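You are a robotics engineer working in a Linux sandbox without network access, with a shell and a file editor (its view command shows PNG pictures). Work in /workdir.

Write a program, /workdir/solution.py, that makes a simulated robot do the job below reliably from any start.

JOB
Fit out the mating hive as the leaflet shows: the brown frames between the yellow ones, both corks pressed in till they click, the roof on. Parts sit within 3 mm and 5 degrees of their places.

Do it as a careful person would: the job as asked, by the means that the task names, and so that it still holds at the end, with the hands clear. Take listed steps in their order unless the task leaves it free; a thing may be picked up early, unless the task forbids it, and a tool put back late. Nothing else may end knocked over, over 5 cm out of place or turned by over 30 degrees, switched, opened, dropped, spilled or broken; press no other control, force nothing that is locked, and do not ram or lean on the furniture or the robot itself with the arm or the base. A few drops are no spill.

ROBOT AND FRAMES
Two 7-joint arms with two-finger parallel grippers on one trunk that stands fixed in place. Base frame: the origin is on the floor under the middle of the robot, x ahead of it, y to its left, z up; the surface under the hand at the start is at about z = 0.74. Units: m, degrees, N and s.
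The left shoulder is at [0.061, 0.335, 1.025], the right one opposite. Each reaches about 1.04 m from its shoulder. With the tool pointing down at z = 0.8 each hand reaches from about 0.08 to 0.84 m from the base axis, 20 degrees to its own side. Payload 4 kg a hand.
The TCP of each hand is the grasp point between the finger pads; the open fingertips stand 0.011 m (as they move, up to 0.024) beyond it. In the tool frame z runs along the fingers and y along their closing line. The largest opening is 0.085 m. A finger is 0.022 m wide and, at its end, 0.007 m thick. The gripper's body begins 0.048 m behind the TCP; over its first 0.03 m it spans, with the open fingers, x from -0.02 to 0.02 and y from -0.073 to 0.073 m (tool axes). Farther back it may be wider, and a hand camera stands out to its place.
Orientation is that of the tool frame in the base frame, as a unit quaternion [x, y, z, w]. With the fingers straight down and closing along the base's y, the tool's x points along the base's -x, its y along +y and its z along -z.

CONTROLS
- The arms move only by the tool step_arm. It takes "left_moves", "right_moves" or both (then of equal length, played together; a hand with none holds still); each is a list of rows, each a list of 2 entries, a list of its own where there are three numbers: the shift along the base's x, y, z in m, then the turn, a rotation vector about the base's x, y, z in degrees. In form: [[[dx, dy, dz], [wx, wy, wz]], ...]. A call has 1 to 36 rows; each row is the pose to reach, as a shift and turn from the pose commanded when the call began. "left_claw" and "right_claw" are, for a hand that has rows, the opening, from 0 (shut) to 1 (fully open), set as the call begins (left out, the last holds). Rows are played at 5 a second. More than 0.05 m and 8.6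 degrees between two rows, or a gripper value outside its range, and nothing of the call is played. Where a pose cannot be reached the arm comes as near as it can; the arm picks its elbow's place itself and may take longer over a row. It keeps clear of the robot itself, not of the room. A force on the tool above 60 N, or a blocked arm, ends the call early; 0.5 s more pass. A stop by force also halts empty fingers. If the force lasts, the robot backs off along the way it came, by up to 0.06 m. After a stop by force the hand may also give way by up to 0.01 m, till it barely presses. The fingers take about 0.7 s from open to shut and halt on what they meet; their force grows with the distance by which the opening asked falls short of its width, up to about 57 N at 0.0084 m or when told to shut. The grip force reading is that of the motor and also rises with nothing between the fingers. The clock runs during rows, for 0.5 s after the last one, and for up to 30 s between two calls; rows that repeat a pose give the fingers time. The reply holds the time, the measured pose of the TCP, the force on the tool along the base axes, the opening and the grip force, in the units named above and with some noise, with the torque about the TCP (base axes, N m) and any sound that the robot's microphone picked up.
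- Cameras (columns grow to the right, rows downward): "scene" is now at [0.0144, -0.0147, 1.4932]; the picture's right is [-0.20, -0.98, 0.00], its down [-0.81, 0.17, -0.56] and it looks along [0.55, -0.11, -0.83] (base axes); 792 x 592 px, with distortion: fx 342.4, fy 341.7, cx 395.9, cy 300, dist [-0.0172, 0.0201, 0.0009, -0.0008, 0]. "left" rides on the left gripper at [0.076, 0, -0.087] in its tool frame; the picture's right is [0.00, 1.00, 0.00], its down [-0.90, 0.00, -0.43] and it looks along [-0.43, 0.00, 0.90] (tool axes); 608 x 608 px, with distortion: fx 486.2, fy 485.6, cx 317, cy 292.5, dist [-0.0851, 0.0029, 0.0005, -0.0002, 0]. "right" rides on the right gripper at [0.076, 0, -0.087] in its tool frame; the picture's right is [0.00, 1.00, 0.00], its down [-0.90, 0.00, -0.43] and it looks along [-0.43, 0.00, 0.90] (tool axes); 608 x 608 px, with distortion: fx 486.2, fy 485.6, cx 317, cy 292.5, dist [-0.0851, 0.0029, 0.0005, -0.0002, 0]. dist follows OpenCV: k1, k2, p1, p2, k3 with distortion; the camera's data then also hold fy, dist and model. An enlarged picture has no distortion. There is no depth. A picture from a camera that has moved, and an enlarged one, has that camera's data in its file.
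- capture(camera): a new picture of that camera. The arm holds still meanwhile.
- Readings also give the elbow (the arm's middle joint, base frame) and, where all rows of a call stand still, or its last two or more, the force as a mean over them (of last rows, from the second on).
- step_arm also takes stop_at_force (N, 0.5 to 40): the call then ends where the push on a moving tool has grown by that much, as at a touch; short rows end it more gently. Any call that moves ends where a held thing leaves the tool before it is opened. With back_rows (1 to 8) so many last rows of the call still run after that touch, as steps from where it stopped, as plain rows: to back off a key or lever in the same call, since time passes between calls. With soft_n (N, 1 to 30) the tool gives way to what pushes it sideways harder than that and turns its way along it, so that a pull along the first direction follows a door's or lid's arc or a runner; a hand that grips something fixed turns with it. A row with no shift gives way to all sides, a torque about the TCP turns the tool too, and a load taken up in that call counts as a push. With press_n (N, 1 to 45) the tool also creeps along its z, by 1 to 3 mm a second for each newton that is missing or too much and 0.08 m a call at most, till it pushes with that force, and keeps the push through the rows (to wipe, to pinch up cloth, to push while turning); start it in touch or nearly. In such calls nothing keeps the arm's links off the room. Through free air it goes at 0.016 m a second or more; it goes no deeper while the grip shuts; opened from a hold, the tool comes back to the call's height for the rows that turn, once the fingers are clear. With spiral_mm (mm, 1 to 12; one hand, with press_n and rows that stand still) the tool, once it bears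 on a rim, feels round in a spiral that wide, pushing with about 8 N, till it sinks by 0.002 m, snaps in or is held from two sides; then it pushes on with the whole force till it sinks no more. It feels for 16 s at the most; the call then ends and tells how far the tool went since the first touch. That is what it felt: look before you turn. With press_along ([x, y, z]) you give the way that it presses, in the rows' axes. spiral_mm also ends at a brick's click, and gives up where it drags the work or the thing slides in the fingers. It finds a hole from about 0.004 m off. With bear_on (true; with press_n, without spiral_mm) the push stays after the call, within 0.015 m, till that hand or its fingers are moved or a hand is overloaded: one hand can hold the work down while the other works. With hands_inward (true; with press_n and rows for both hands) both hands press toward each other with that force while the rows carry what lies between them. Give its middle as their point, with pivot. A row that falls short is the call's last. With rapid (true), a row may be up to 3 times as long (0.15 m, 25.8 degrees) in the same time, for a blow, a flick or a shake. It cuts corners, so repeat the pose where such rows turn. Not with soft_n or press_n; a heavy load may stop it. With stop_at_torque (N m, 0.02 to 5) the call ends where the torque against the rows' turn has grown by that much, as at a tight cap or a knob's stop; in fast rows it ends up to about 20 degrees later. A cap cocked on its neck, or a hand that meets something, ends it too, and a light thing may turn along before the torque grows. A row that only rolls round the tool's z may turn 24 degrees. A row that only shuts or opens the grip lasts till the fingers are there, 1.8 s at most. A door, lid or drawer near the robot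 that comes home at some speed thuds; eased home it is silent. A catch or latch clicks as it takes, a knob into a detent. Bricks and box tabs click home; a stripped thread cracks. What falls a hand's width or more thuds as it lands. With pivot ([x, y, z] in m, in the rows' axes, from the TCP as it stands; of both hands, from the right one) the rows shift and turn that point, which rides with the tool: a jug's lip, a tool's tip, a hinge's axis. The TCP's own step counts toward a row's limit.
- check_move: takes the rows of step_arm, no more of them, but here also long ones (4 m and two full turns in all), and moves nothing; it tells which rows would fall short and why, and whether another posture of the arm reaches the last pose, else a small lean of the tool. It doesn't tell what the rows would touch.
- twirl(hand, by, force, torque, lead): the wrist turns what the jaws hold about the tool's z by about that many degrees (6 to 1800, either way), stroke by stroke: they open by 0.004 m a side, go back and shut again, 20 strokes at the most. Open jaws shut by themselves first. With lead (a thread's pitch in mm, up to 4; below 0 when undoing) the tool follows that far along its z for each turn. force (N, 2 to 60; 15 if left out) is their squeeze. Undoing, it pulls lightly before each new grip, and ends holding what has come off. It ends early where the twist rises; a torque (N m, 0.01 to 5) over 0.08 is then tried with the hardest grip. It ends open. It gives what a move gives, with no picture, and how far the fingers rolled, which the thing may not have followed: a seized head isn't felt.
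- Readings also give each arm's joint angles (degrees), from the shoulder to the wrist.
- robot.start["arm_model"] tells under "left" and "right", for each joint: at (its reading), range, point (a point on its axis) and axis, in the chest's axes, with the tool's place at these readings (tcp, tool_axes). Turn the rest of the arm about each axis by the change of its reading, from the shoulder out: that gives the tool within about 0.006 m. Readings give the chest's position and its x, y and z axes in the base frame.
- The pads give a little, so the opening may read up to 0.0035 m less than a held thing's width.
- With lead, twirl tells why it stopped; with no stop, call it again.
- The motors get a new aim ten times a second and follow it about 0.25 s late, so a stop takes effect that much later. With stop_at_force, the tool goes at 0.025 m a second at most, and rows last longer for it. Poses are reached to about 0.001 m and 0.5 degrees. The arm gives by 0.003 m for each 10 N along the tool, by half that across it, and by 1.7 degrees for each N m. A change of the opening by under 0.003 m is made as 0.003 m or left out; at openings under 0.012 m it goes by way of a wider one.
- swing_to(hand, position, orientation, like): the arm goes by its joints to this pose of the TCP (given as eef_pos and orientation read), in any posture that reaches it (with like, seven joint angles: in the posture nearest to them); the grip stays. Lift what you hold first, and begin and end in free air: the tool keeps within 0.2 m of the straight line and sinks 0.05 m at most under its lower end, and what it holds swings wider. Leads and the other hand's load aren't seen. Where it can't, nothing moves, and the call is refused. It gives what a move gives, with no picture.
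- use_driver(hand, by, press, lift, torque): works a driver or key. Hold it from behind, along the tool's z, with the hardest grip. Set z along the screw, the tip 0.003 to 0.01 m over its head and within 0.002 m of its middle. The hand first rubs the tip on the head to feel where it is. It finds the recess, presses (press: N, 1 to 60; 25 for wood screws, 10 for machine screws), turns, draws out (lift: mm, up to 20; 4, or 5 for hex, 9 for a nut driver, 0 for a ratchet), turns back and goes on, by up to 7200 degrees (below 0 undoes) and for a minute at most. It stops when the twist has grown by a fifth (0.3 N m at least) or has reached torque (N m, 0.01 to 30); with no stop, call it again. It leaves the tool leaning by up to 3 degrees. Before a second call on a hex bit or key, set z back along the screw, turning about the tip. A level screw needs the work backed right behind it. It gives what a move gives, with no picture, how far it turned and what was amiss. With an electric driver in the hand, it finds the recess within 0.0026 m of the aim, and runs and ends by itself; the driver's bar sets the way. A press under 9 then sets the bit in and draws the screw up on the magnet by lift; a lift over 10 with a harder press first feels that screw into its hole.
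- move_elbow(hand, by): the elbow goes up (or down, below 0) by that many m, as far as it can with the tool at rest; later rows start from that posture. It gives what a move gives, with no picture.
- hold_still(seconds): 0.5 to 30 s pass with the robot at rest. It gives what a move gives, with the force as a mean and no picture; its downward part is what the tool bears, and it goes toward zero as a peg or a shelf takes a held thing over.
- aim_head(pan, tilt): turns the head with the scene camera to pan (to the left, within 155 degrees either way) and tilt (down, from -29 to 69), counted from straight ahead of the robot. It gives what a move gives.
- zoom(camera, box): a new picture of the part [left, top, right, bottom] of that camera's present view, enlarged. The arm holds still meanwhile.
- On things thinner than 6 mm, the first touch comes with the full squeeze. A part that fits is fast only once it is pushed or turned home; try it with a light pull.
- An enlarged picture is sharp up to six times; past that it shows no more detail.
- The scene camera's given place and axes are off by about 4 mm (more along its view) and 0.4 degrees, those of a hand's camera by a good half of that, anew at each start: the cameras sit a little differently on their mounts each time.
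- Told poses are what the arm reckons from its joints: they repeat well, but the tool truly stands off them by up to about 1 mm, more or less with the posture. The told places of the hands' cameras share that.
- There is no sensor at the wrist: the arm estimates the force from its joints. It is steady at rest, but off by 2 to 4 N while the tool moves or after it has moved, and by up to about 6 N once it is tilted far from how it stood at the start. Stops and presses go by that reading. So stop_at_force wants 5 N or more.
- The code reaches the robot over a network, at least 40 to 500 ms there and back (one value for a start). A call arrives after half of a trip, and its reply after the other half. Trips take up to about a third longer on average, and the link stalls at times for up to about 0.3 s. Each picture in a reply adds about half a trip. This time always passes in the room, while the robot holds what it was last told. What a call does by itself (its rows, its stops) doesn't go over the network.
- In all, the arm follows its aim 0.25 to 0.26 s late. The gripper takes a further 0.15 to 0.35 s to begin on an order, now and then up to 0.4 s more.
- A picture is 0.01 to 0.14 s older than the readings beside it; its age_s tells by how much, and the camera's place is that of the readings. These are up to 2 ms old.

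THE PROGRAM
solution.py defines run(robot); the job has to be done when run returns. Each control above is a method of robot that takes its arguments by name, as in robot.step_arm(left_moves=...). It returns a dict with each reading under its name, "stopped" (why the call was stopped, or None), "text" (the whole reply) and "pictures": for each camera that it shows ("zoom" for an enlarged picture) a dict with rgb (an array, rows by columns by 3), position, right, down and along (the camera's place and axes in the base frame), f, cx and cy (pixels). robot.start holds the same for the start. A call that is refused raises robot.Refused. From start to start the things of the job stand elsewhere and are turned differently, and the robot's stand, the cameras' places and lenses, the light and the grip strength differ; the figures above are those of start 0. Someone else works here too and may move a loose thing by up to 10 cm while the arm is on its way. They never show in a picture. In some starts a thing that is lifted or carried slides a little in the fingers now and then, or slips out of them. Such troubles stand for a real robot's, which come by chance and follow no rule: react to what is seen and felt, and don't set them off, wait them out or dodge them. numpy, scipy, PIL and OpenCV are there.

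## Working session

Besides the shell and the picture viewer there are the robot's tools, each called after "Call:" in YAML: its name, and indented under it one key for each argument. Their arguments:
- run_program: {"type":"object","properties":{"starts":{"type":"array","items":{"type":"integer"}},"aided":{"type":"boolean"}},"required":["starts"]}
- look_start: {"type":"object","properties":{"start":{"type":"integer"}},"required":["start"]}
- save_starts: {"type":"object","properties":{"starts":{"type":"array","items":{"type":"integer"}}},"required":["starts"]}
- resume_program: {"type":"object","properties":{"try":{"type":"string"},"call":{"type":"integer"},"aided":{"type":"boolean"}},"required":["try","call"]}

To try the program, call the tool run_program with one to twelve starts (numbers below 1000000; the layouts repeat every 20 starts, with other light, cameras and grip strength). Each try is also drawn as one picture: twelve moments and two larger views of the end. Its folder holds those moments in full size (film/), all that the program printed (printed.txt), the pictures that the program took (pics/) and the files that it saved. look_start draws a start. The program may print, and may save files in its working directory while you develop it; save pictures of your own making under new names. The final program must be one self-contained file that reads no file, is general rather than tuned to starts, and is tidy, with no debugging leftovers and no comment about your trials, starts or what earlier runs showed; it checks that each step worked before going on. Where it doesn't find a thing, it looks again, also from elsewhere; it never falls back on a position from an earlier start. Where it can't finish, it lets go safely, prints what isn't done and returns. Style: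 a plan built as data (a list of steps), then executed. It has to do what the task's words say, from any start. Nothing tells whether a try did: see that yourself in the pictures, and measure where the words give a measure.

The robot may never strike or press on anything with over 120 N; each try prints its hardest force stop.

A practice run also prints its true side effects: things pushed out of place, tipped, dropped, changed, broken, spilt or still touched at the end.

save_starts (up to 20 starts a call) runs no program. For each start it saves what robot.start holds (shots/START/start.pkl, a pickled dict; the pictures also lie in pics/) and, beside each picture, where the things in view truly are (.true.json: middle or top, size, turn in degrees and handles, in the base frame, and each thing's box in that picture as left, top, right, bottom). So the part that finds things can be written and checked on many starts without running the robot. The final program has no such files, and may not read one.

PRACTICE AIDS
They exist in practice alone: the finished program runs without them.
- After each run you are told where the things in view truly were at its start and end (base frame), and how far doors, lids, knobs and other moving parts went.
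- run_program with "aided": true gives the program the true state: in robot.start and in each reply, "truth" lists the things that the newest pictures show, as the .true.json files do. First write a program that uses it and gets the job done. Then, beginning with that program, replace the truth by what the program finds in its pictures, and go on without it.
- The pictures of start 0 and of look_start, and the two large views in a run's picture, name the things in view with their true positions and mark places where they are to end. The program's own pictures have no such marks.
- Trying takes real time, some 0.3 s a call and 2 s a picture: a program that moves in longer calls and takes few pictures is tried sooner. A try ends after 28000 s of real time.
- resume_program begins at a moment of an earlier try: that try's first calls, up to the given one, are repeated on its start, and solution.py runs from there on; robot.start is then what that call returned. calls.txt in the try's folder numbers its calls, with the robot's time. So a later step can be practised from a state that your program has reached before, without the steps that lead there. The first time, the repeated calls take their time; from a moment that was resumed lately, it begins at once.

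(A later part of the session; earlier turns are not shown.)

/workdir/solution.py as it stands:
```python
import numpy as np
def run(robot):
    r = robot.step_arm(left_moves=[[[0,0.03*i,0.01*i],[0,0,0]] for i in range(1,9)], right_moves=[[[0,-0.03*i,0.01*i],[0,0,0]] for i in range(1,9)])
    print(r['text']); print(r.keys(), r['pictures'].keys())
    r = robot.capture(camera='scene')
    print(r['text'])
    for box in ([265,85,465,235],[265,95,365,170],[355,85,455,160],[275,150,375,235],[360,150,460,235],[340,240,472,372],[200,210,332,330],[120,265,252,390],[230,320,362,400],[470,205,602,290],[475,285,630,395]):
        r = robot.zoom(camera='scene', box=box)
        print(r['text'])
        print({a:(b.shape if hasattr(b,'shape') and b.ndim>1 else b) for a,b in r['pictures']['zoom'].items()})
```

View /workdir/runs/003_start1/pics/003_zoom.png

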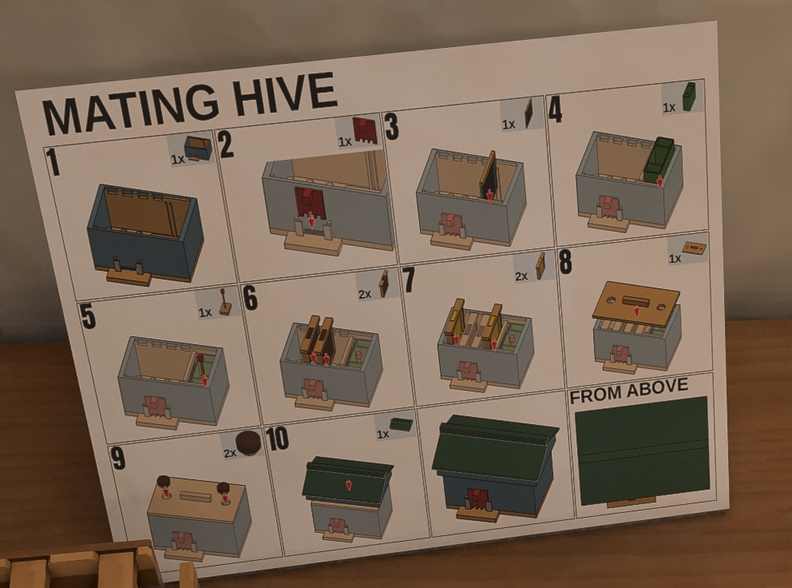

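View /workdir/runs/003_start1/pics/004_zoom.png

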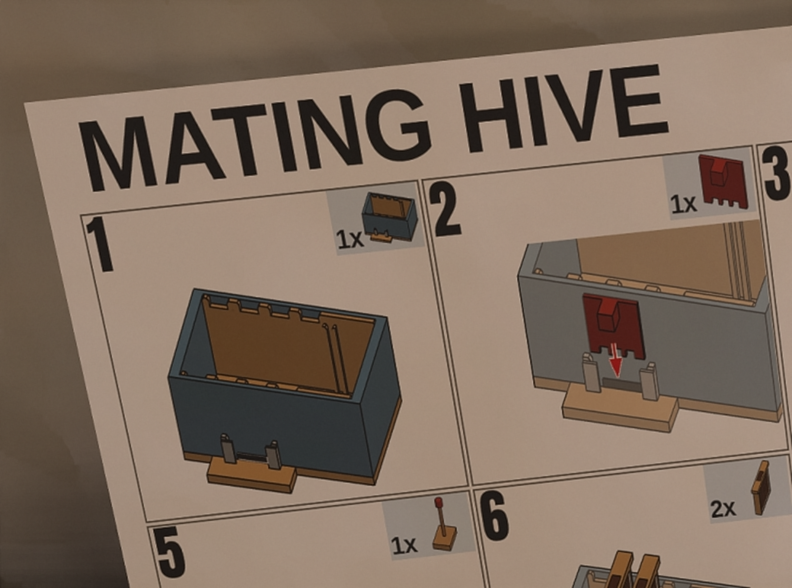

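View /workdir/runs/003_start1/pics/005_zoom.png

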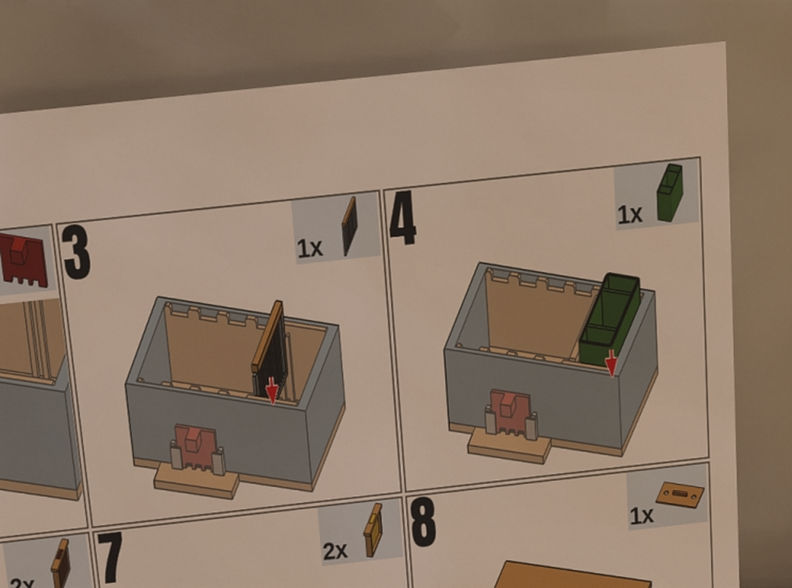

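View /workdir/runs/003_start1/pics/006_zoom.png

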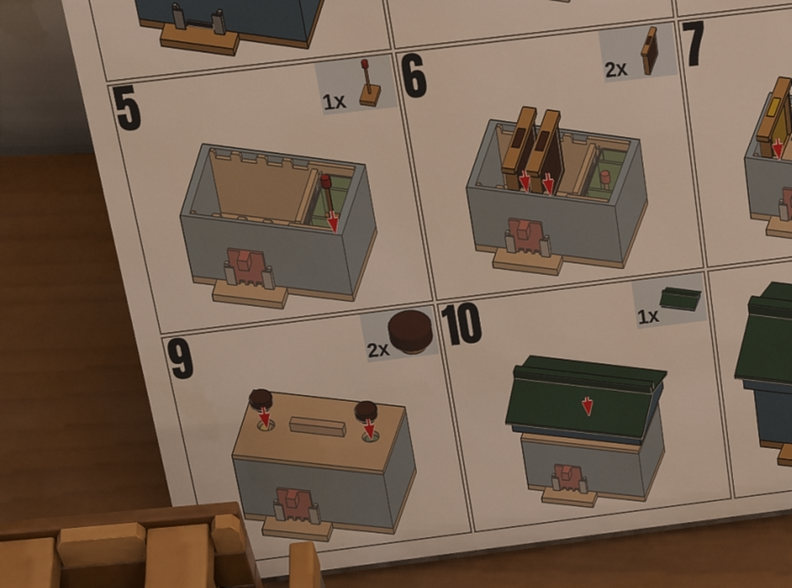

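View /workdir/runs/003_start1/pics/007_zoom.png

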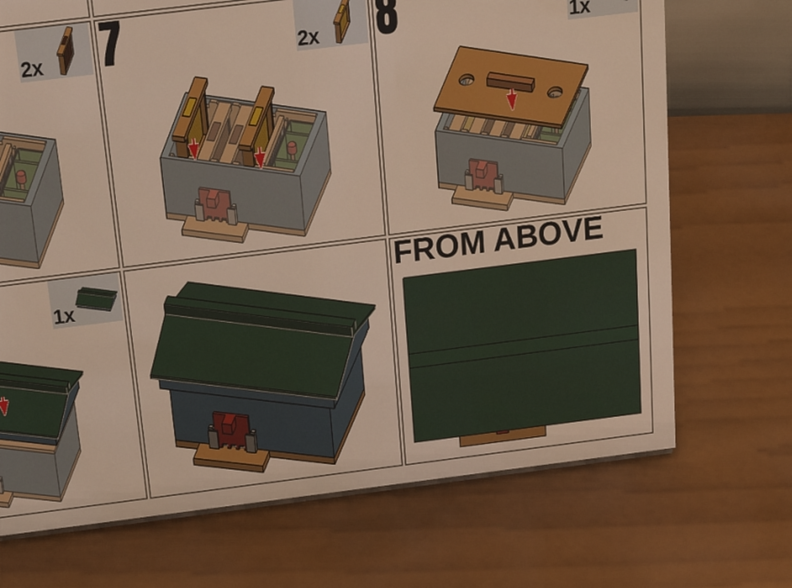

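View /workdir/runs/003_start1/pics/008_zoom.png

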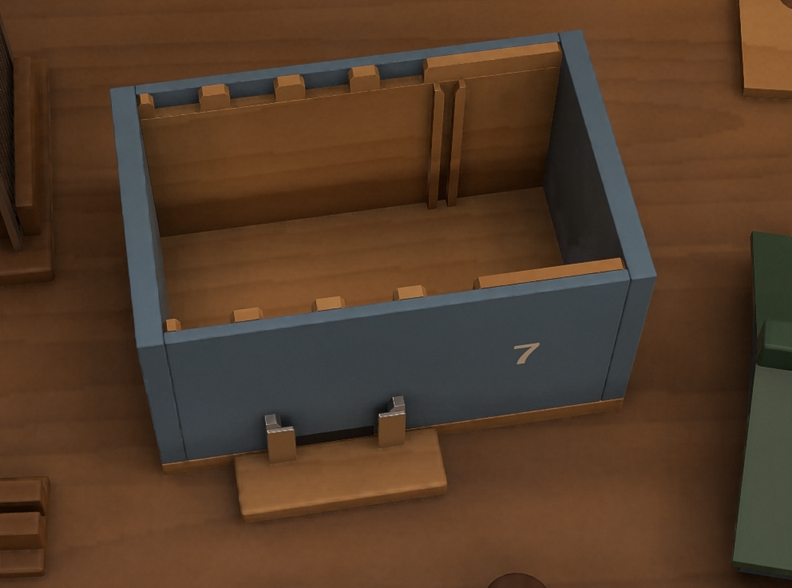

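View /workdir/runs/003_start1/pics/009_zoom.png

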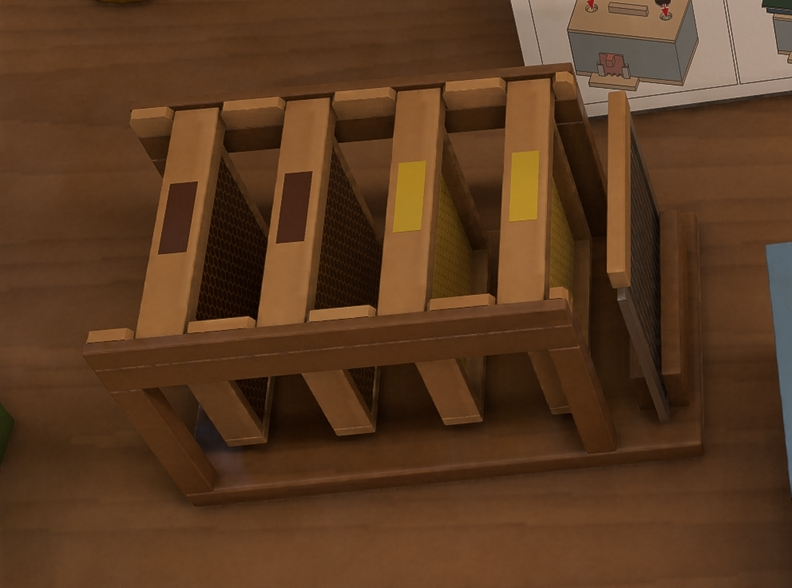

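View /workdir/runs/003_start1/pics/010_zoom.png

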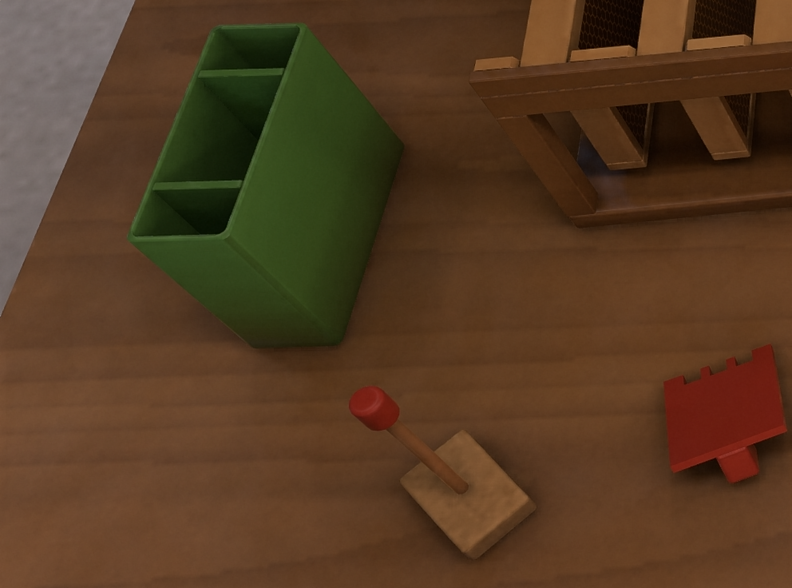

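View /workdir/runs/003_start1/pics/011_zoom.png

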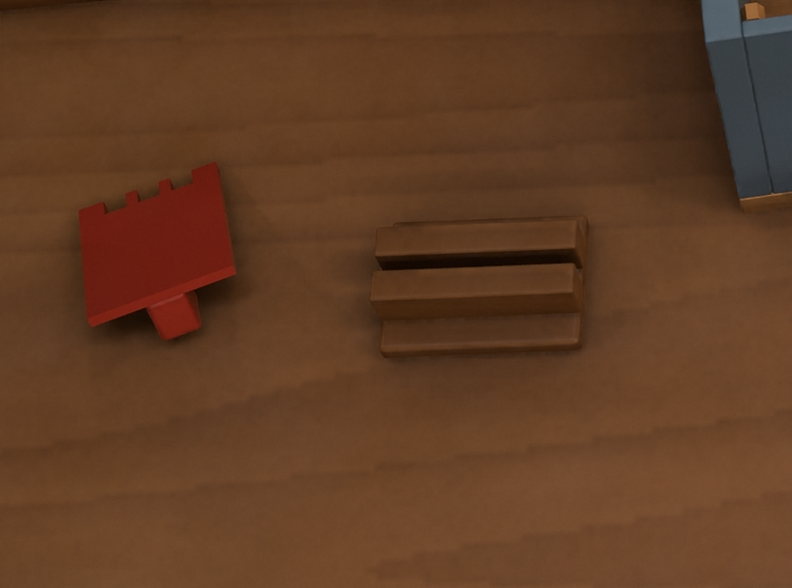

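View /workdir/runs/003_start1/film.png

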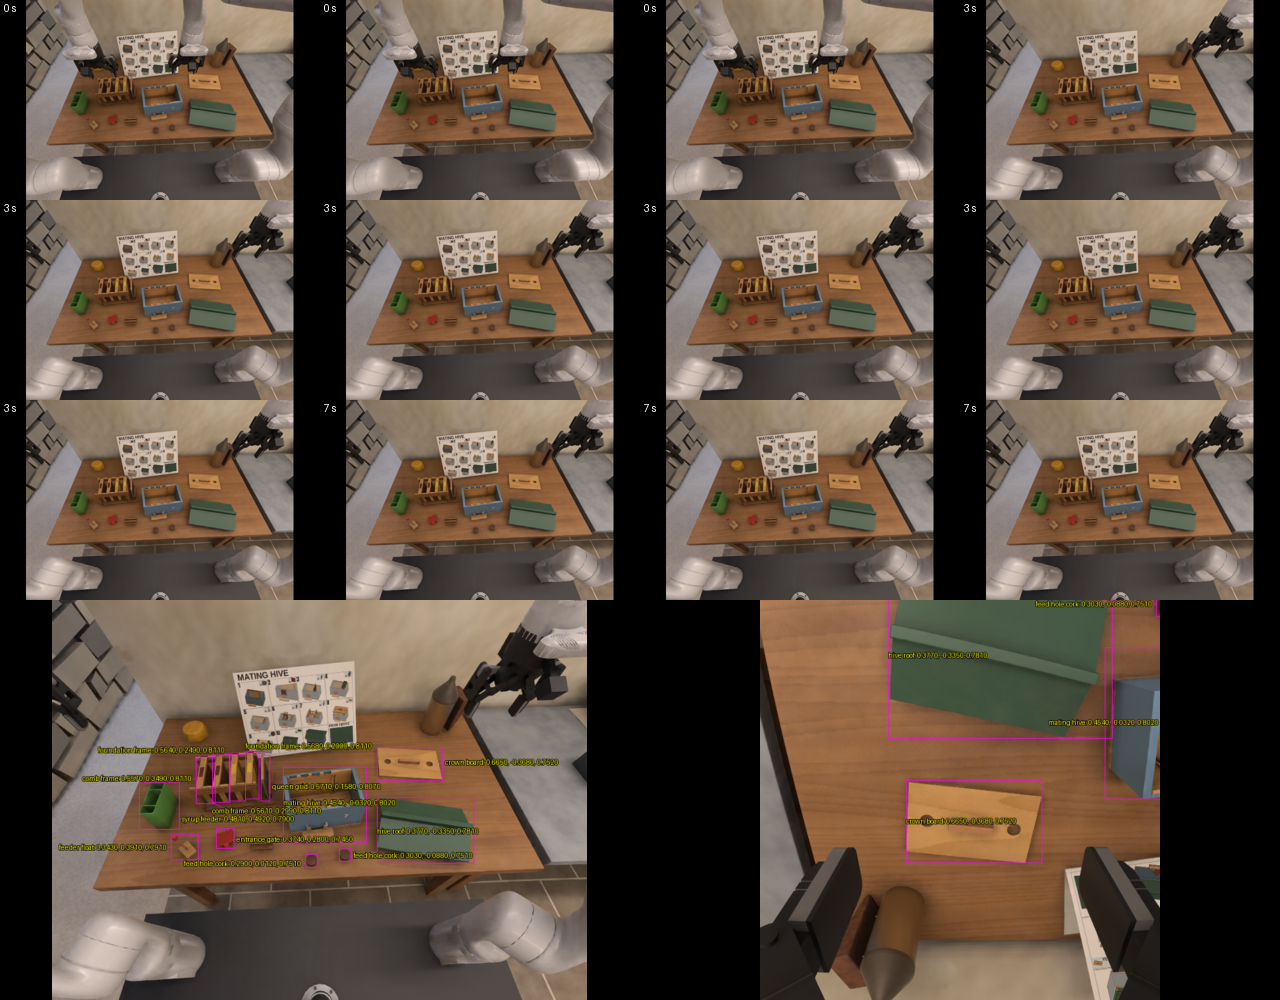

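```bash
cd /workdir; python3 -c "
import json
for s in range(20):
    T={}
    for c in ['scene','left','right']:
        for t in json.load(open(f'shots/{s}/pics/000_{c}.true.json'))['things']:
            T[(t['name'],tuple(t['centre']))]=t
    out=[]
    for (n,c),t in T.items():
        if 'frame' in n and 'holder' not in n:
            out.append(n[0]+'%.2f'%c[1]); continue
        out.append('%s(%.2f,%.2f|%d%s)'%(n.split()[-1],c[0],c[1],t['yaw'],',t%d'%t['tilt'] if t['tilt']>1 else ''))
    print(s,' '.join(out))
S=set()
for s in range(20):
    for t in json.load(open(f'shots/{s}/pics/000_scene.true.json'))['things']:
        S.add((t['name'],tuple(t['size']),tuple(t['foot_top_z']),tuple(k for k in t if k not in ('name','centre','size','yaw','tilt','foot_top_z','box'))))
for x in sorted(S): print(x)
"
python3 -c "
import cv2, numpy as np
for k in range(2):
    ims=[cv2.imread(f'shots/{s}/pics/000_scene.png')[70:470,80:720] for s in range(10*k,10*k+10)]
    for i,im in enumerate(ims): cv2.putText(im,str(10*k+i),(5,25),0,1,(0,255,255),2)
    ims+= [ims[0]*0]*2
    cv2.imwrite(f'/tmp/m{k}.png',np.vstack([np.hstack(ims[3*r:3*r+3]) for r in range(4)]))
"
```

```text
0 hive(0.57,-0.10|-79) f0.21 c0.31 c0.26 f0.16 grid(0.57,0.12|-82) feeder(0.38,0.23|30) float(0.39,-0.02|116) gate(0.79,0.12|0,t67) board(0.64,-0.40|-90) roof(0.43,-0.43|-96) cork(0.39,-0.15|-79) cork(0.33,-0.16|-86) rest(0.41,0.07|-90) holder(0.56,0.22|-82)
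1 hive(0.45,-0.03|-83) f0.25 c0.35 c0.30 f0.20 grid(0.57,0.16|-86) feeder(0.48,0.49|-91) float(0.34,0.39|136) gate(0.37,0.28|-69,t67) board(0.67,-0.37|83) roof(0.38,-0.34|-102) cork(0.29,0.01|-106) cork(0.30,-0.09|44) rest(0.36,0.17|-90) holder(0.56,0.26|-86)
2 hive(0.61,0.02|-100) f0.35 c0.45 c0.40 f0.30 grid(0.68,0.26|-96) feeder(0.52,0.36|-112) float(0.41,0.35|-121) gate(0.43,0.12|-67,t67) board(0.69,-0.30|81) roof(0.47,-0.30|-96) cork(0.45,0.03|-58) cork(0.45,-0.10|-84) holder(0.69,0.36|-96) rest(0.46,0.21|-90)
3 hive(0.45,-0.07|-91) f0.23 c0.33 c0.28 f0.18 grid(0.60,0.14|-87) feeder(0.33,0.40|151) float(0.36,0.24|109) gate(0.30,-0.01|148,t67) board(0.71,-0.34|-180) roof(0.36,-0.38|-90) cork(0.28,-0.09|-83) cork(0.30,-0.18|-121) holder(0.59,0.24|-87) rest(0.36,0.12|-90) leaflet(0.82,0.00|-85)
4 hive(0.52,0.01|-92) f0.28 c0.38 c0.33 f0.23 grid(0.60,0.19|-105) feeder(0.41,0.30|-9) float(0.38,0.40|-83) gate(0.34,0.07|-99,t67) board(0.60,-0.39|-90) roof(0.40,-0.30|-98) cork(0.34,-0.03|35) cork(0.34,-0.11|119) holder(0.63,0.29|-105) rest(0.36,0.17|-90)
5 hive(0.56,0.03|-98) f0.35 c0.45 c0.40 f0.30 grid(0.58,0.26|-90) feeder(0.42,0.41|97) float(0.71,0.21|166) gate(0.31,0.22|-146,t67) board(0.64,-0.24|72) roof(0.42,-0.30|-89) cork(0.34,0.11|-113) cork(0.41,0.03|-128) holder(0.58,0.36|-90) rest(0.41,0.21|-90) leaflet(0.89,0.07|-93)
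6 hive(0.48,-0.12|-92) f0.19 c0.28 c0.24 f0.15 grid(0.56,0.11|-117) feeder(0.40,0.26|176) float(0.31,-0.02|124) gate(0.33,0.16|-81,t67) board(0.73,-0.44|2) roof(0.40,-0.41|-78) cork(0.33,-0.15|-113) cork(0.32,-0.21|134) rest(0.36,0.07|-90) holder(0.60,0.20|-117)
7 hive(0.51,-0.14|-89) f0.14 c0.24 c0.19 f0.09 grid(0.64,0.05|-80) feeder(0.46,0.22|18) float(0.30,0.19|113) gate(0.34,0.30|134,t67) board(0.67,-0.48|-72) roof(0.36,-0.44|-90) cork(0.37,-0.05|-65) cork(0.36,-0.17|-86) rest(0.36,0.07|-90) holder(0.62,0.15|-80)
8 hive(0.51,-0.14|-78) f0.16 c0.26 c0.21 f0.11 grid(0.58,0.07|-84) feeder(0.56,0.35|85) float(0.37,0.39|-172) gate(0.42,0.25|-106,t67) board(0.62,-0.48|81) roof(0.37,-0.47|86) cork(0.31,-0.17|-179) cork(0.34,-0.25|20) holder(0.57,0.17|-84) rest(0.36,0.07|-90)
9 hive(0.54,-0.05|-87) f0.21 c0.31 c0.26 f0.16 grid(0.52,0.12|-86) feeder(0.35,0.23|-32) float(0.26,0.26|180) gate(0.27,0.12|38,t67) board(0.61,-0.40|-105) roof(0.35,-0.34|-89) cork(0.40,-0.01|-85) cork(0.41,-0.11|-173) holder(0.52,0.22|-86) rest(0.36,0.12|-90) leaflet(0.80,0.00|-78)
10 hive(0.56,-0.07|-90) f0.20 c0.30 c0.25 f0.15 grid(0.70,0.11|-80) feeder(0.46,0.22|-66) float(0.41,0.03|-43) gate(0.75,-0.08|104,t67) board(0.86,-0.34|167) roof(0.46,-0.35|-90) cork(0.42,-0.07|131) cork(0.40,-0.15|-99) rest(0.46,0.12|-90) holder(0.69,0.21|-80)
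11 hive(0.43,0.10|-89) f0.36 c0.46 c0.41 f0.31 grid(0.52,0.27|-100) feeder(0.35,0.57|-22) float(0.28,0.35|-41) gate(0.28,0.15|-125,t67) board(0.64,-0.15|-175) roof(0.31,-0.24|-95) cork(0.23,0.07|-75) cork(0.29,-0.01|-82) holder(0.54,0.37|-100) rest(0.31,0.27|-90) cake(0.82,0.58|-90)
12 hive(0.59,-0.08|-85) f0.21 c0.30 c0.26 f0.16 grid(0.72,0.12|-70) feeder(0.45,0.21|-77) float(0.42,0.02|24) gate(0.44,0.35|8,t67) board(0.69,-0.42|94) roof(0.50,-0.37|-92) cork(0.45,-0.05|24) cork(0.39,-0.14|-155) rest(0.46,0.12|-90) holder(0.69,0.22|-70)
13 hive(0.56,-0.06|97) f0.20 c0.30 c0.25 f0.15 grid(0.50,0.11|-97) feeder(0.35,0.33|51) float(0.68,0.14|57) gate(0.33,-0.01|-137,t67) board(0.61,-0.35|-72) roof(0.37,-0.36|-97) cork(0.40,-0.17|-79) cork(0.29,-0.17|33) holder(0.51,0.21|-97) rest(0.36,0.12|-90) leaflet(0.84,-0.03|-87)
14 hive(0.61,-0.09|-94) f0.21 c0.32 c0.27 f0.17 grid(0.64,0.12|-90) feeder(0.48,0.37|-14) float(0.40,0.29|-177) gate(0.77,0.14|-131,t67) board(0.72,-0.47|101) roof(0.47,-0.36|-89) cork(0.40,-0.06|-82) cork(0.48,-0.11|113) rest(0.46,0.12|-90) holder(0.64,0.23|-90)
15 hive(0.49,-0.06|-96) f0.20 c0.29 c0.24 f0.15 grid(0.58,0.10|-82) feeder(0.34,0.24|-25) float(0.52,0.41|-111) gate(0.30,0.40|-69,t67) board(0.58,-0.38|-81) roof(0.31,-0.40|-86) cork(0.26,-0.07|121) cork(0.33,-0.04|-85) holder(0.57,0.21|-82) rest(0.31,0.12|-90)
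16 hive(0.56,-0.13|-91) f0.11 c0.21 c0.16 f0.06 grid(0.68,0.02|-90) feeder(0.44,0.17|90) float(0.43,0.32|-71) gate(0.55,0.06|175,t67) board(0.70,-0.48|-6) roof(0.42,-0.45|-99) cork(0.39,-0.03|-28) cork(0.42,-0.14|-31) rest(0.41,0.07|-90)
17 hive(0.47,-0.10|-92) f0.16 c0.26 c0.21 f0.11 grid(0.54,0.07|-86) feeder(0.34,0.28|43) float(0.24,0.05|113) gate(0.22,-0.02|76,t67) board(0.56,-0.42|-62) roof(0.33,-0.44|-92) cork(0.33,-0.11|70) cork(0.35,-0.26|-13) holder(0.54,0.17|-86) rest(0.31,0.07|-90)
18 hive(0.61,0.08|-102) f0.38 c0.47 c0.42 f0.33 grid(0.72,0.28|-85) feeder(0.47,0.44|104) float(0.48,0.35|-166) gate(0.42,0.18|61,t67) board(0.70,-0.21|-65) roof(0.46,-0.21|-86) cork(0.43,0.09|41) cork(0.38,-0.04|-71) rest(0.46,0.27|-90) holder(0.71,0.39|-85)
19 hive(0.62,0.09|-89) f0.35 c0.44 c0.40 f0.31 grid(0.72,0.27|-65) feeder(0.46,0.40|154) float(0.73,0.58|75) board(0.72,-0.21|-90) roof(0.53,-0.23|-85) cork(0.46,0.16|57) cork(0.48,0.05|-105) rest(0.51,0.27|-90) holder(0.67,0.36|-65)
('beeswax cake', (0.099, 0.099, 0.04), (0.74, 0.78), ())
('comb frame', (0.02, 0.13, 0.102), (0.76, 0.862), ())
('crown board', (0.229, 0.144, 0.024), (0.74, 0.764), ())
('entrance gate', (0.05, 0.022, 0.062), (0.723, 0.767), ())
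('feed hole cork', (0.033, 0.033, 0.022), (0.74, 0.762), ())
('feeder float', (0.034, 0.052, 0.102), (0.74, 0.842), ())
('foundation frame', (0.02, 0.13, 0.102), (0.76, 0.862), ())
('frame holder', (0.24, 0.144, 0.124), (0.74, 0.864), ())
('gate rest', (0.07, 0.05, 0.026), (0.74, 0.766), ())
('hive roof', (0.265, 0.184, 0.083), (0.74, 0.823), ())
('leaflet', (0.42, 0.193, 0.265), (0.74, 1.005), ())
('mating hive', (0.229, 0.176, 0.124), (0.74, 0.864), ())
('queen grid', (0.008, 0.118, 0.11), (0.752, 0.862), ())
('syrup feeder', (0.044, 0.116, 0.1), (0.74, 0.84), ())
```

View /tmp/m0.png

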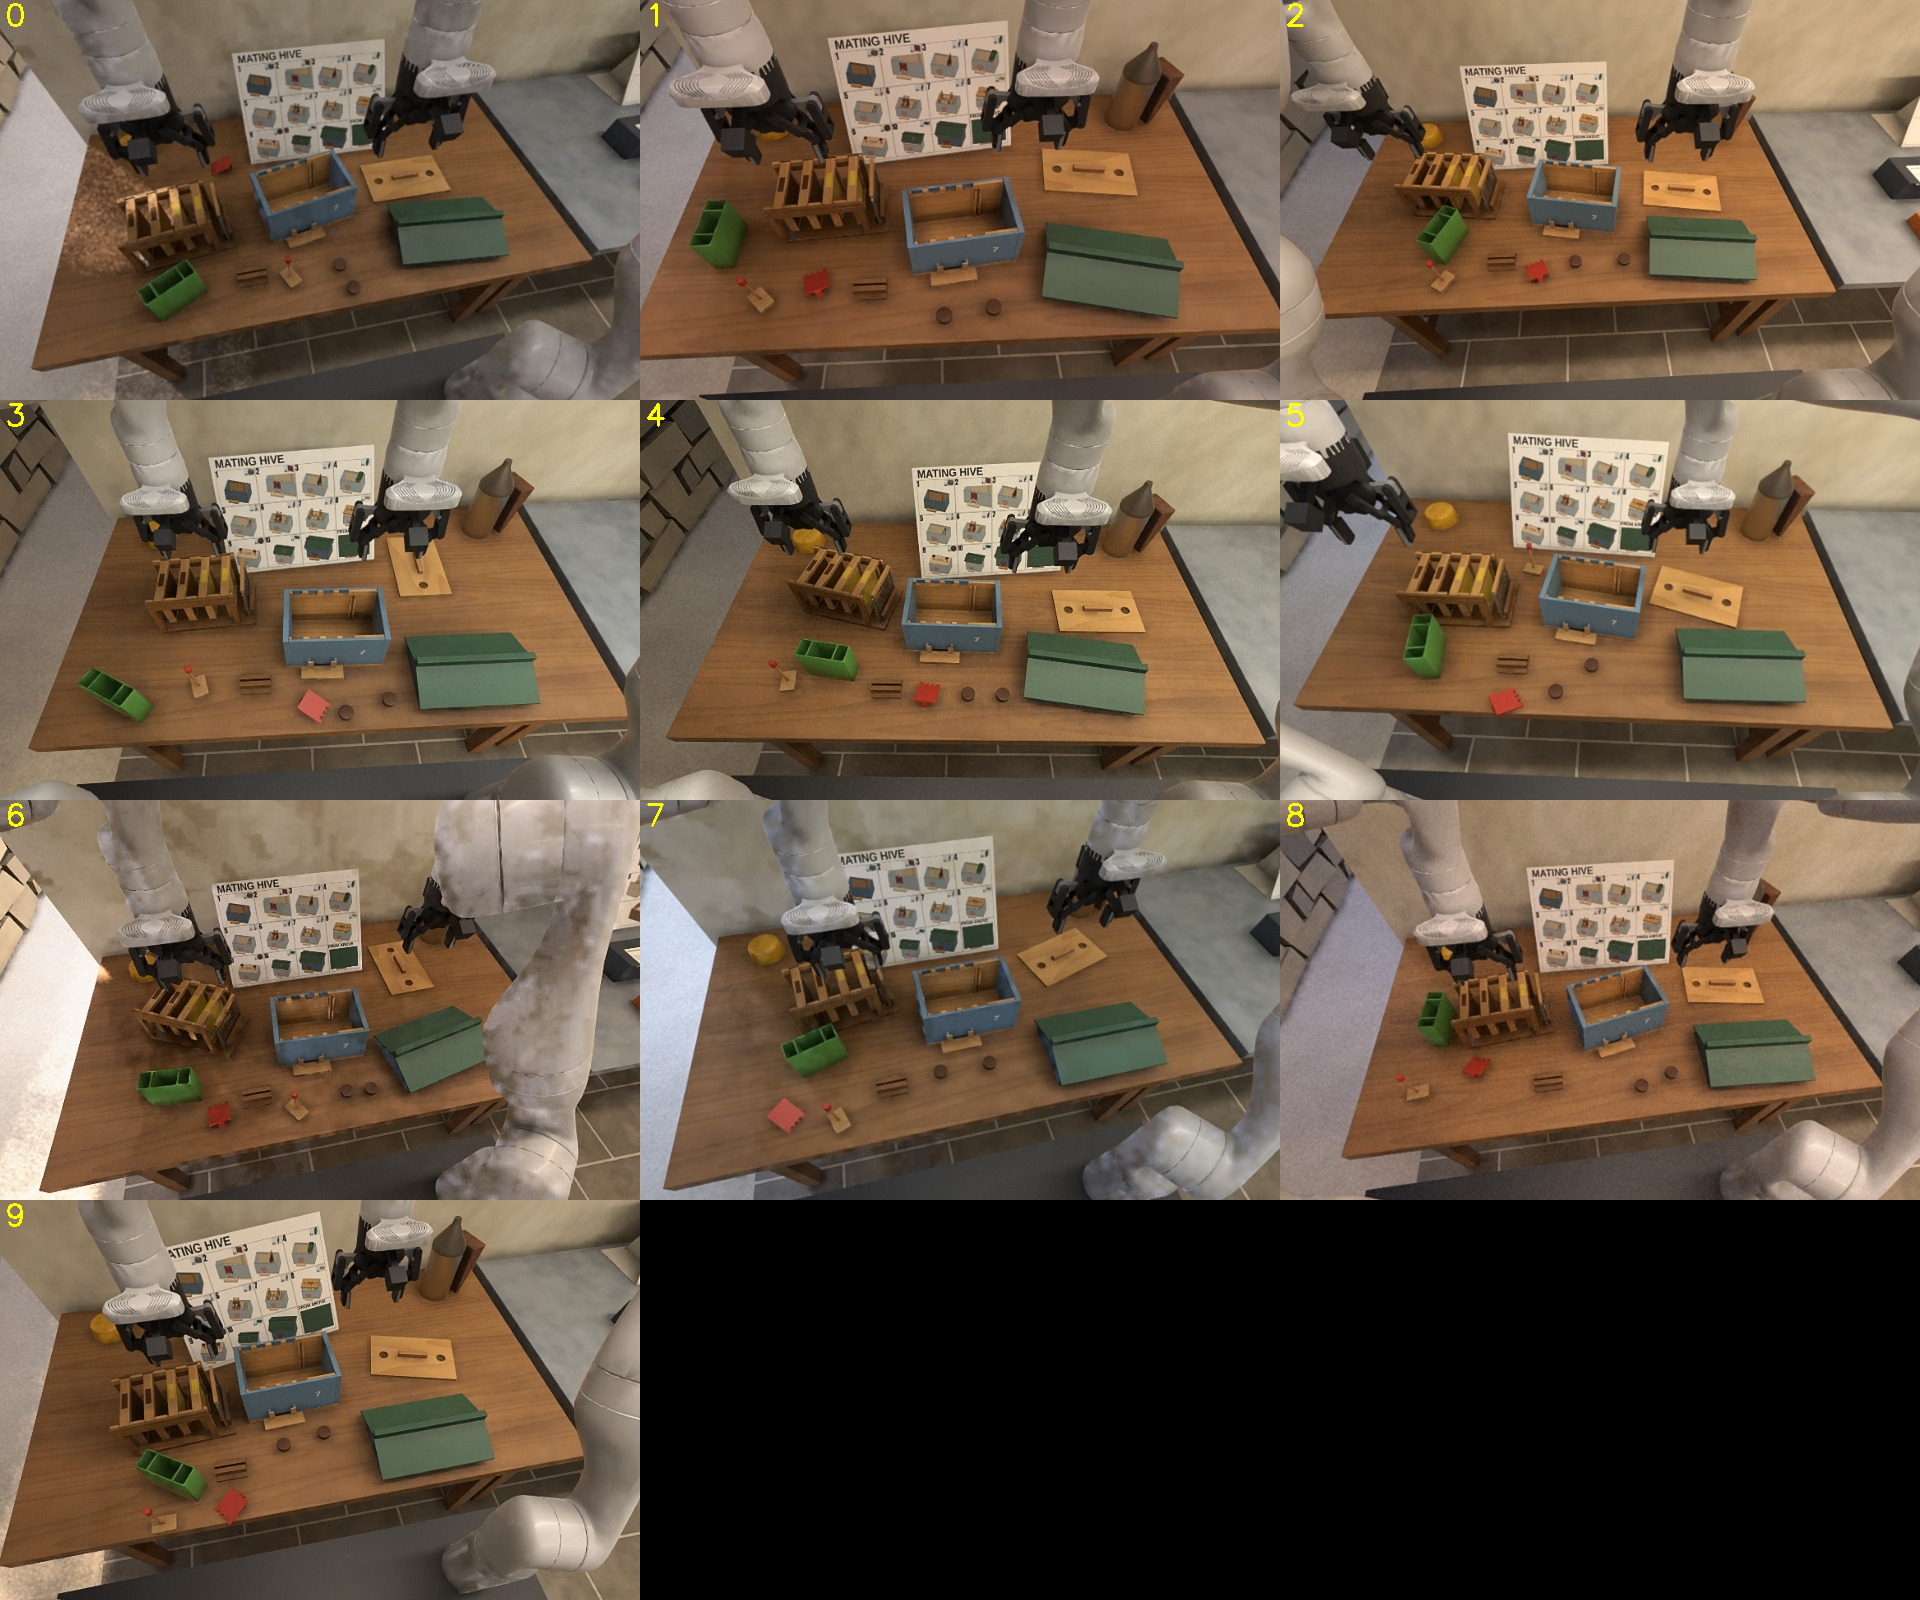

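View /tmp/m1.png

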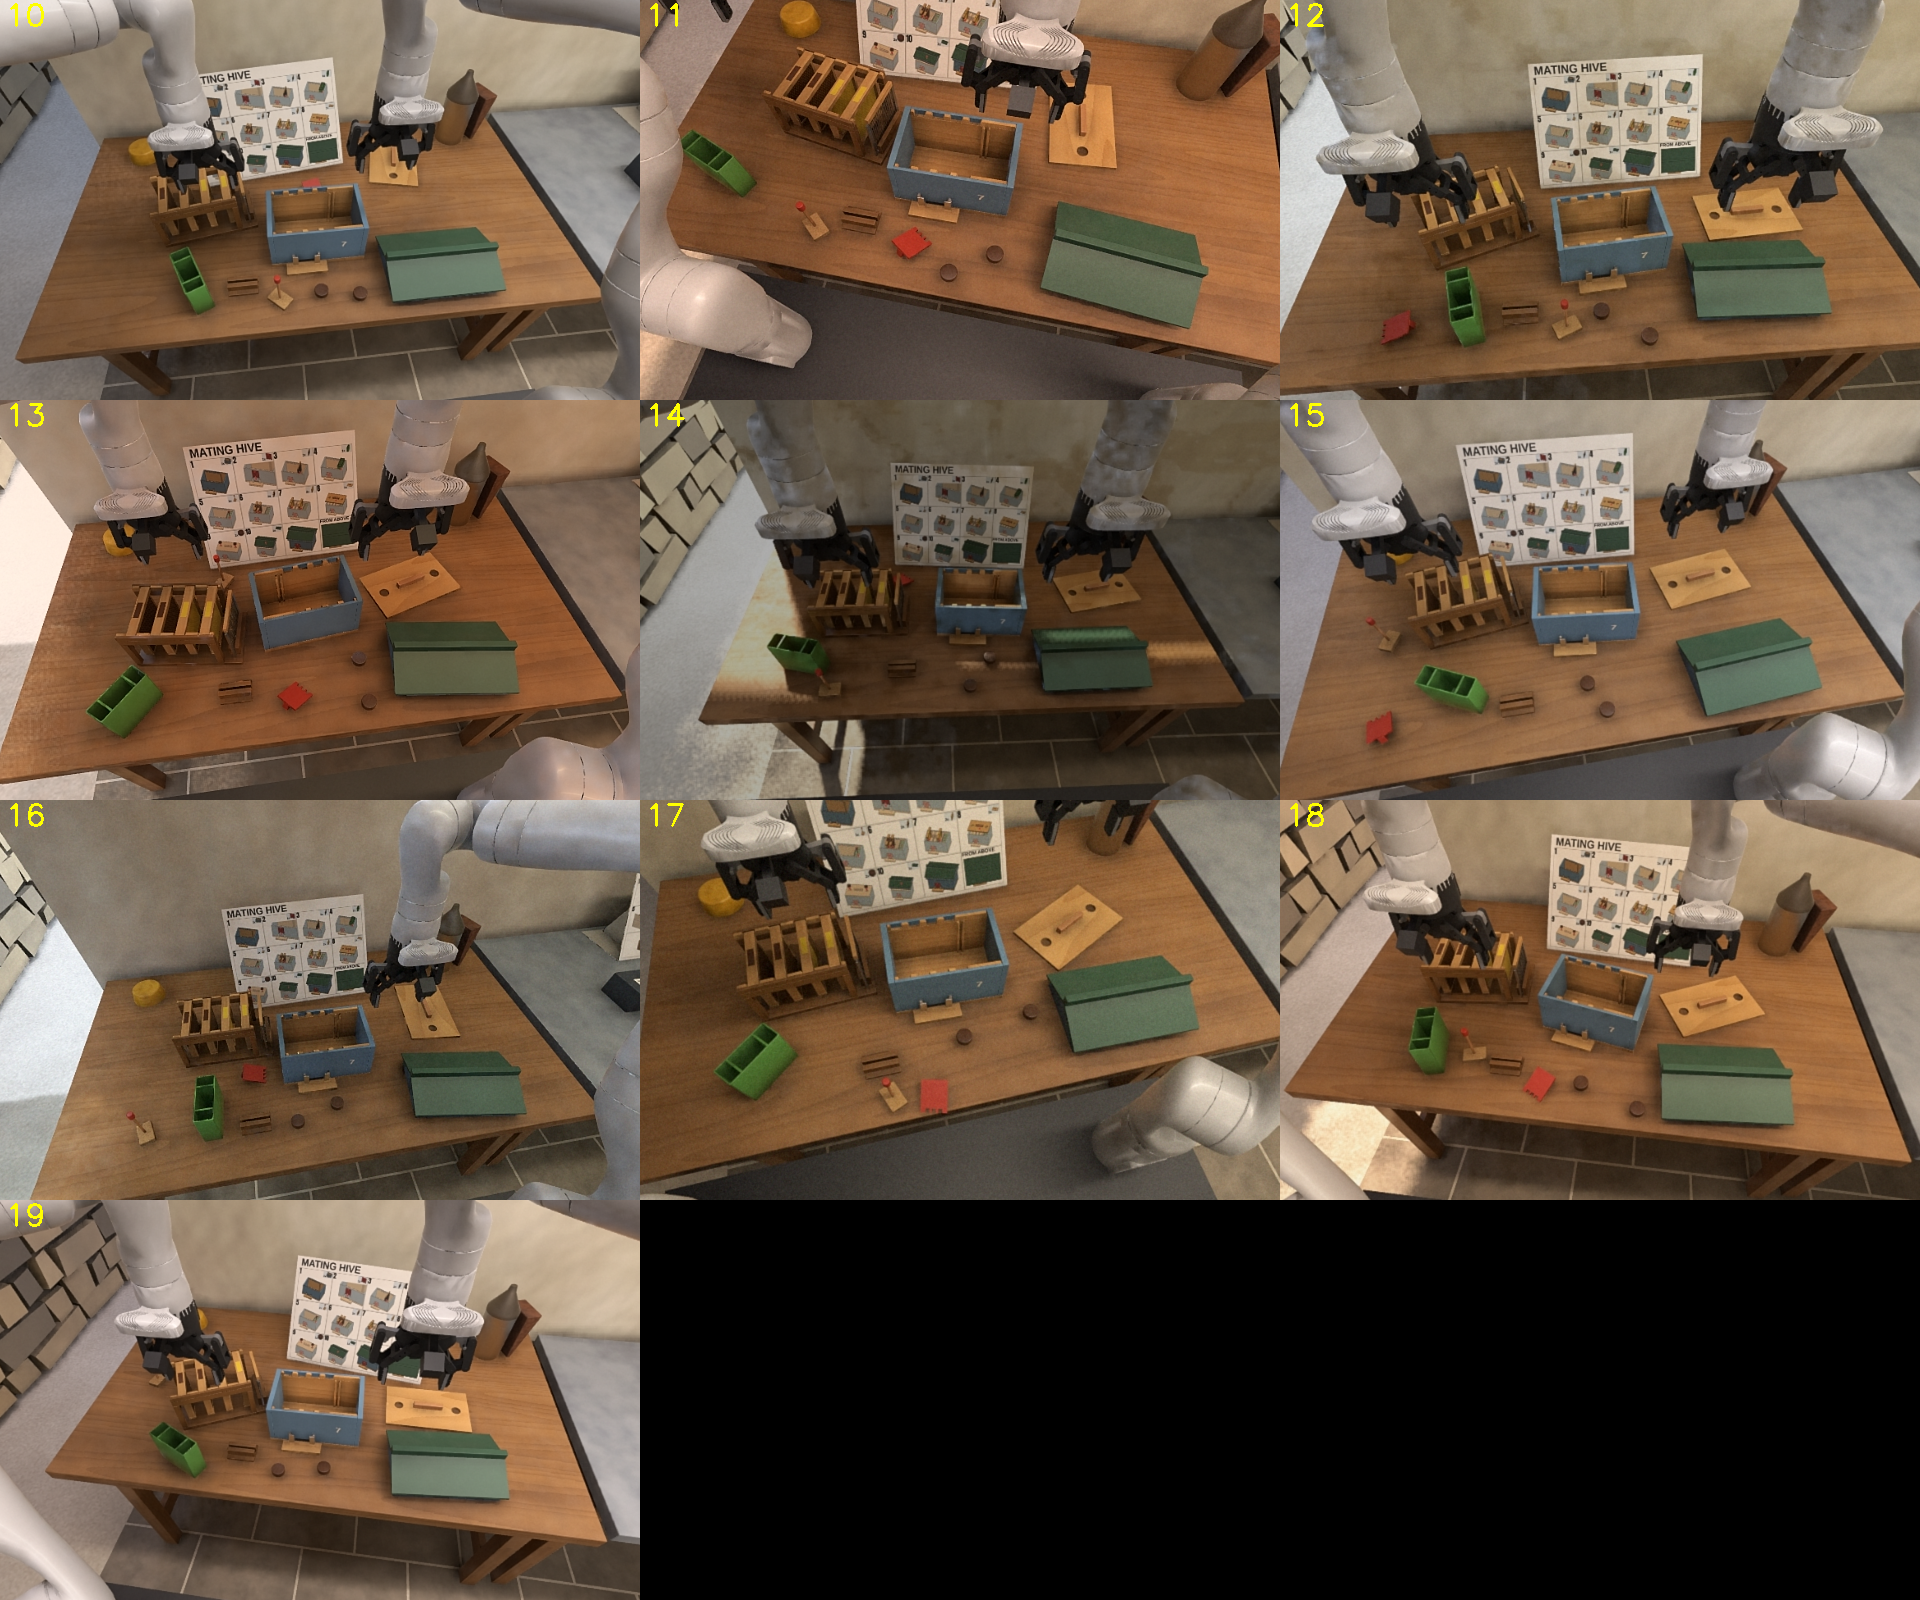

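```bash
mkdir -p /workdir/dev; cd /workdir; cat > dev/explib.py <<'EOF'
import numpy as np, json
from scipy.spatial.transform import Rotation as Rot
def rz(d): return Rot.from_euler('z',d,degrees=True).as_matrix()
def down(phi, tilt=0):
    """tool x toward azimuth phi; tilt>0 swings tool z toward tool x"""
    R=rz(phi)@np.diag([1.,-1,-1])
    return R@Rot.from_euler('y',tilt,degrees=True).as_matrix()
CAMP=np.array([0.076,0,-0.087]); CAMZ=np.array([-0.4314,0,0.9022])
class X:
    def __init__(s,robot): s.robot=robot; s.r=robot.start; s.n=0; s.log=[]
    def pose(s,side): return np.array(s.r[side+'_eef_pos']),Rot.from_quat(s.r[side+'_orientation']).as_matrix()
    def call(s,name,**kw):
        r=getattr(s.robot,name)(**kw); s.n+=1
        if 'left_eef_pos' in r: s.r=r
        return r
    def move(s,side,p,R=None,claw=None,step=0.04,**kw):
        p0,R0=s.pose(side)
        if R is None: R=R0
        d=np.array(p)-p0; w=Rot.from_matrix(R@R0.T).as_rotvec(degrees=True)
        n=int(max(np.linalg.norm(d)/step,np.linalg.norm(w)/8,1))+1
        rows=[[list(d*(i+1)/n),list(w*(i+1)/n)] for i in range(n)]
        a={side+'_moves':rows[:36]}
        if claw is not None: a[side+'_claw']=claw
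        r=s.call('step_arm',**a,**kw)
        p1,R1=s.pose(side)
        print(s.n,'move',side,np.round(p,3),'err',np.round((p1-p)*1000,1),np.round(Rot.from_matrix(R1@R.T).as_rotvec(degrees=True),1),r['stopped'],r[side+'_joint angles'],r[side+'_wrist_force'],r[side+'_finger_gap'])
        return r
    def look(s,side,t,dist,phi,tilt=0):
        R=down(phi,tilt); p=np.array(t)-R@CAMZ*dist-R@CAMP
        s.move(side,p,R)
    def snap(s,side,tag,box=None):
        r=s.call('capture',camera=side) if box is None else s.call('zoom',camera=side,box=box)
        print(s.n,'pic',tag,side,box)
        return r
EOF
cat dev/explib.py > solution.py; cat >> solution.py <<'EOF'
def run(robot):
    x=X(robot)
    x.move('right',[0.4,-0.45,1.1],down(90))
    L='left'
    x.move(L,[0.42,0.15,1.1],down(-90))
    H=np.array([0.47,-0.03,0.864])
    for phi,tilt in ((-90,0),(-45,0),(7,0),(7,25),(50,0),(97,0),(50,25),(-30,25),(-83,25),(-130,0),(-173,0)):
        x.look(L,H,0.27,phi,tilt); x.snap(L,'hive')
        if tilt==25 and phi==7: x.snap(L,'hive',[100,50,400,350]); x.snap(L,'hive',[0,0,608,608])
    E=np.array([0.395,-0.005,0.775])
    for phi,tilt,d in ((-173,0,0.26),(-173,-25,0.2),(-140,-25,0.2),(-173,20,0.26),(-100,0,0.26)):
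        x.look(L,E,d,phi,tilt); x.snap(L,'entrance',[167,142,467,442])
    G=np.array([0.374,0.28,0.75])
    x.move(L,[0.35,0.2,1.0],down(-90))
    for phi,tilt in ((-160,0),(-160,-30),(-110,-30),(-69,-20),(-69,25)):
        x.look(L,G,0.19,phi,tilt); x.snap(L,'gate',[187,162,447,422])
    G=np.array([0.36,0.165,0.76])
    for phi,tilt in ((-90,25),(-90,-20),(-150,-10)):
        x.look(L,G,0.19,phi,tilt); x.snap(L,'rest',[167,142,467,442])
    G=np.array([0.29,0.012,0.75])
    for phi,tilt in ((-170,-40),(-170,25)):
        x.look(L,G,0.2,phi,tilt); x.snap(L,'cork',[242,217,392,367])
    x.move(L,[0.35,0.3,1.05],down(-90))
    G=np.array([0.343,0.391,0.79])
    for phi,tilt in ((-90,25),(-90,-20),(40,-10)):
        x.look(L,G,0.22,phi,tilt); x.snap(L,'float',[167,142,467,442])
    G=np.array([0.481,0.492,0.84])
    for phi,tilt in ((0,25),(0,0),(90,0)):
        x.look(L,G,0.2,phi,tilt); x.snap(L,'feeder',[117,92,517,492])
    G=np.array([0.564,0.259,0.86])
    for phi,tilt in ((90,0),(4,25),(4,0),(-86,-10),(-130,-10)):
        x.look(L,G,0.27,phi,tilt); x.snap(L,'holder')
    x.move(L,[0.35,0.45,1.1],down(0))
    L='right'
    G=np.array([0.665,-0.368,0.75])
    for phi,tilt in ((90,0),(0,25),(0,0)):
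        x.look(L,G,0.3,phi,tilt); x.snap(L,'board')
    G=np.array([0.377,-0.335,0.8])
    for phi,tilt in ((-12,25),(-12,0),(-102,0),(-102,-35),(-60,-30)):
        x.look(L,G,0.36,phi,tilt); x.snap(L,'roof')
EOF
```

```text
(no output)
```

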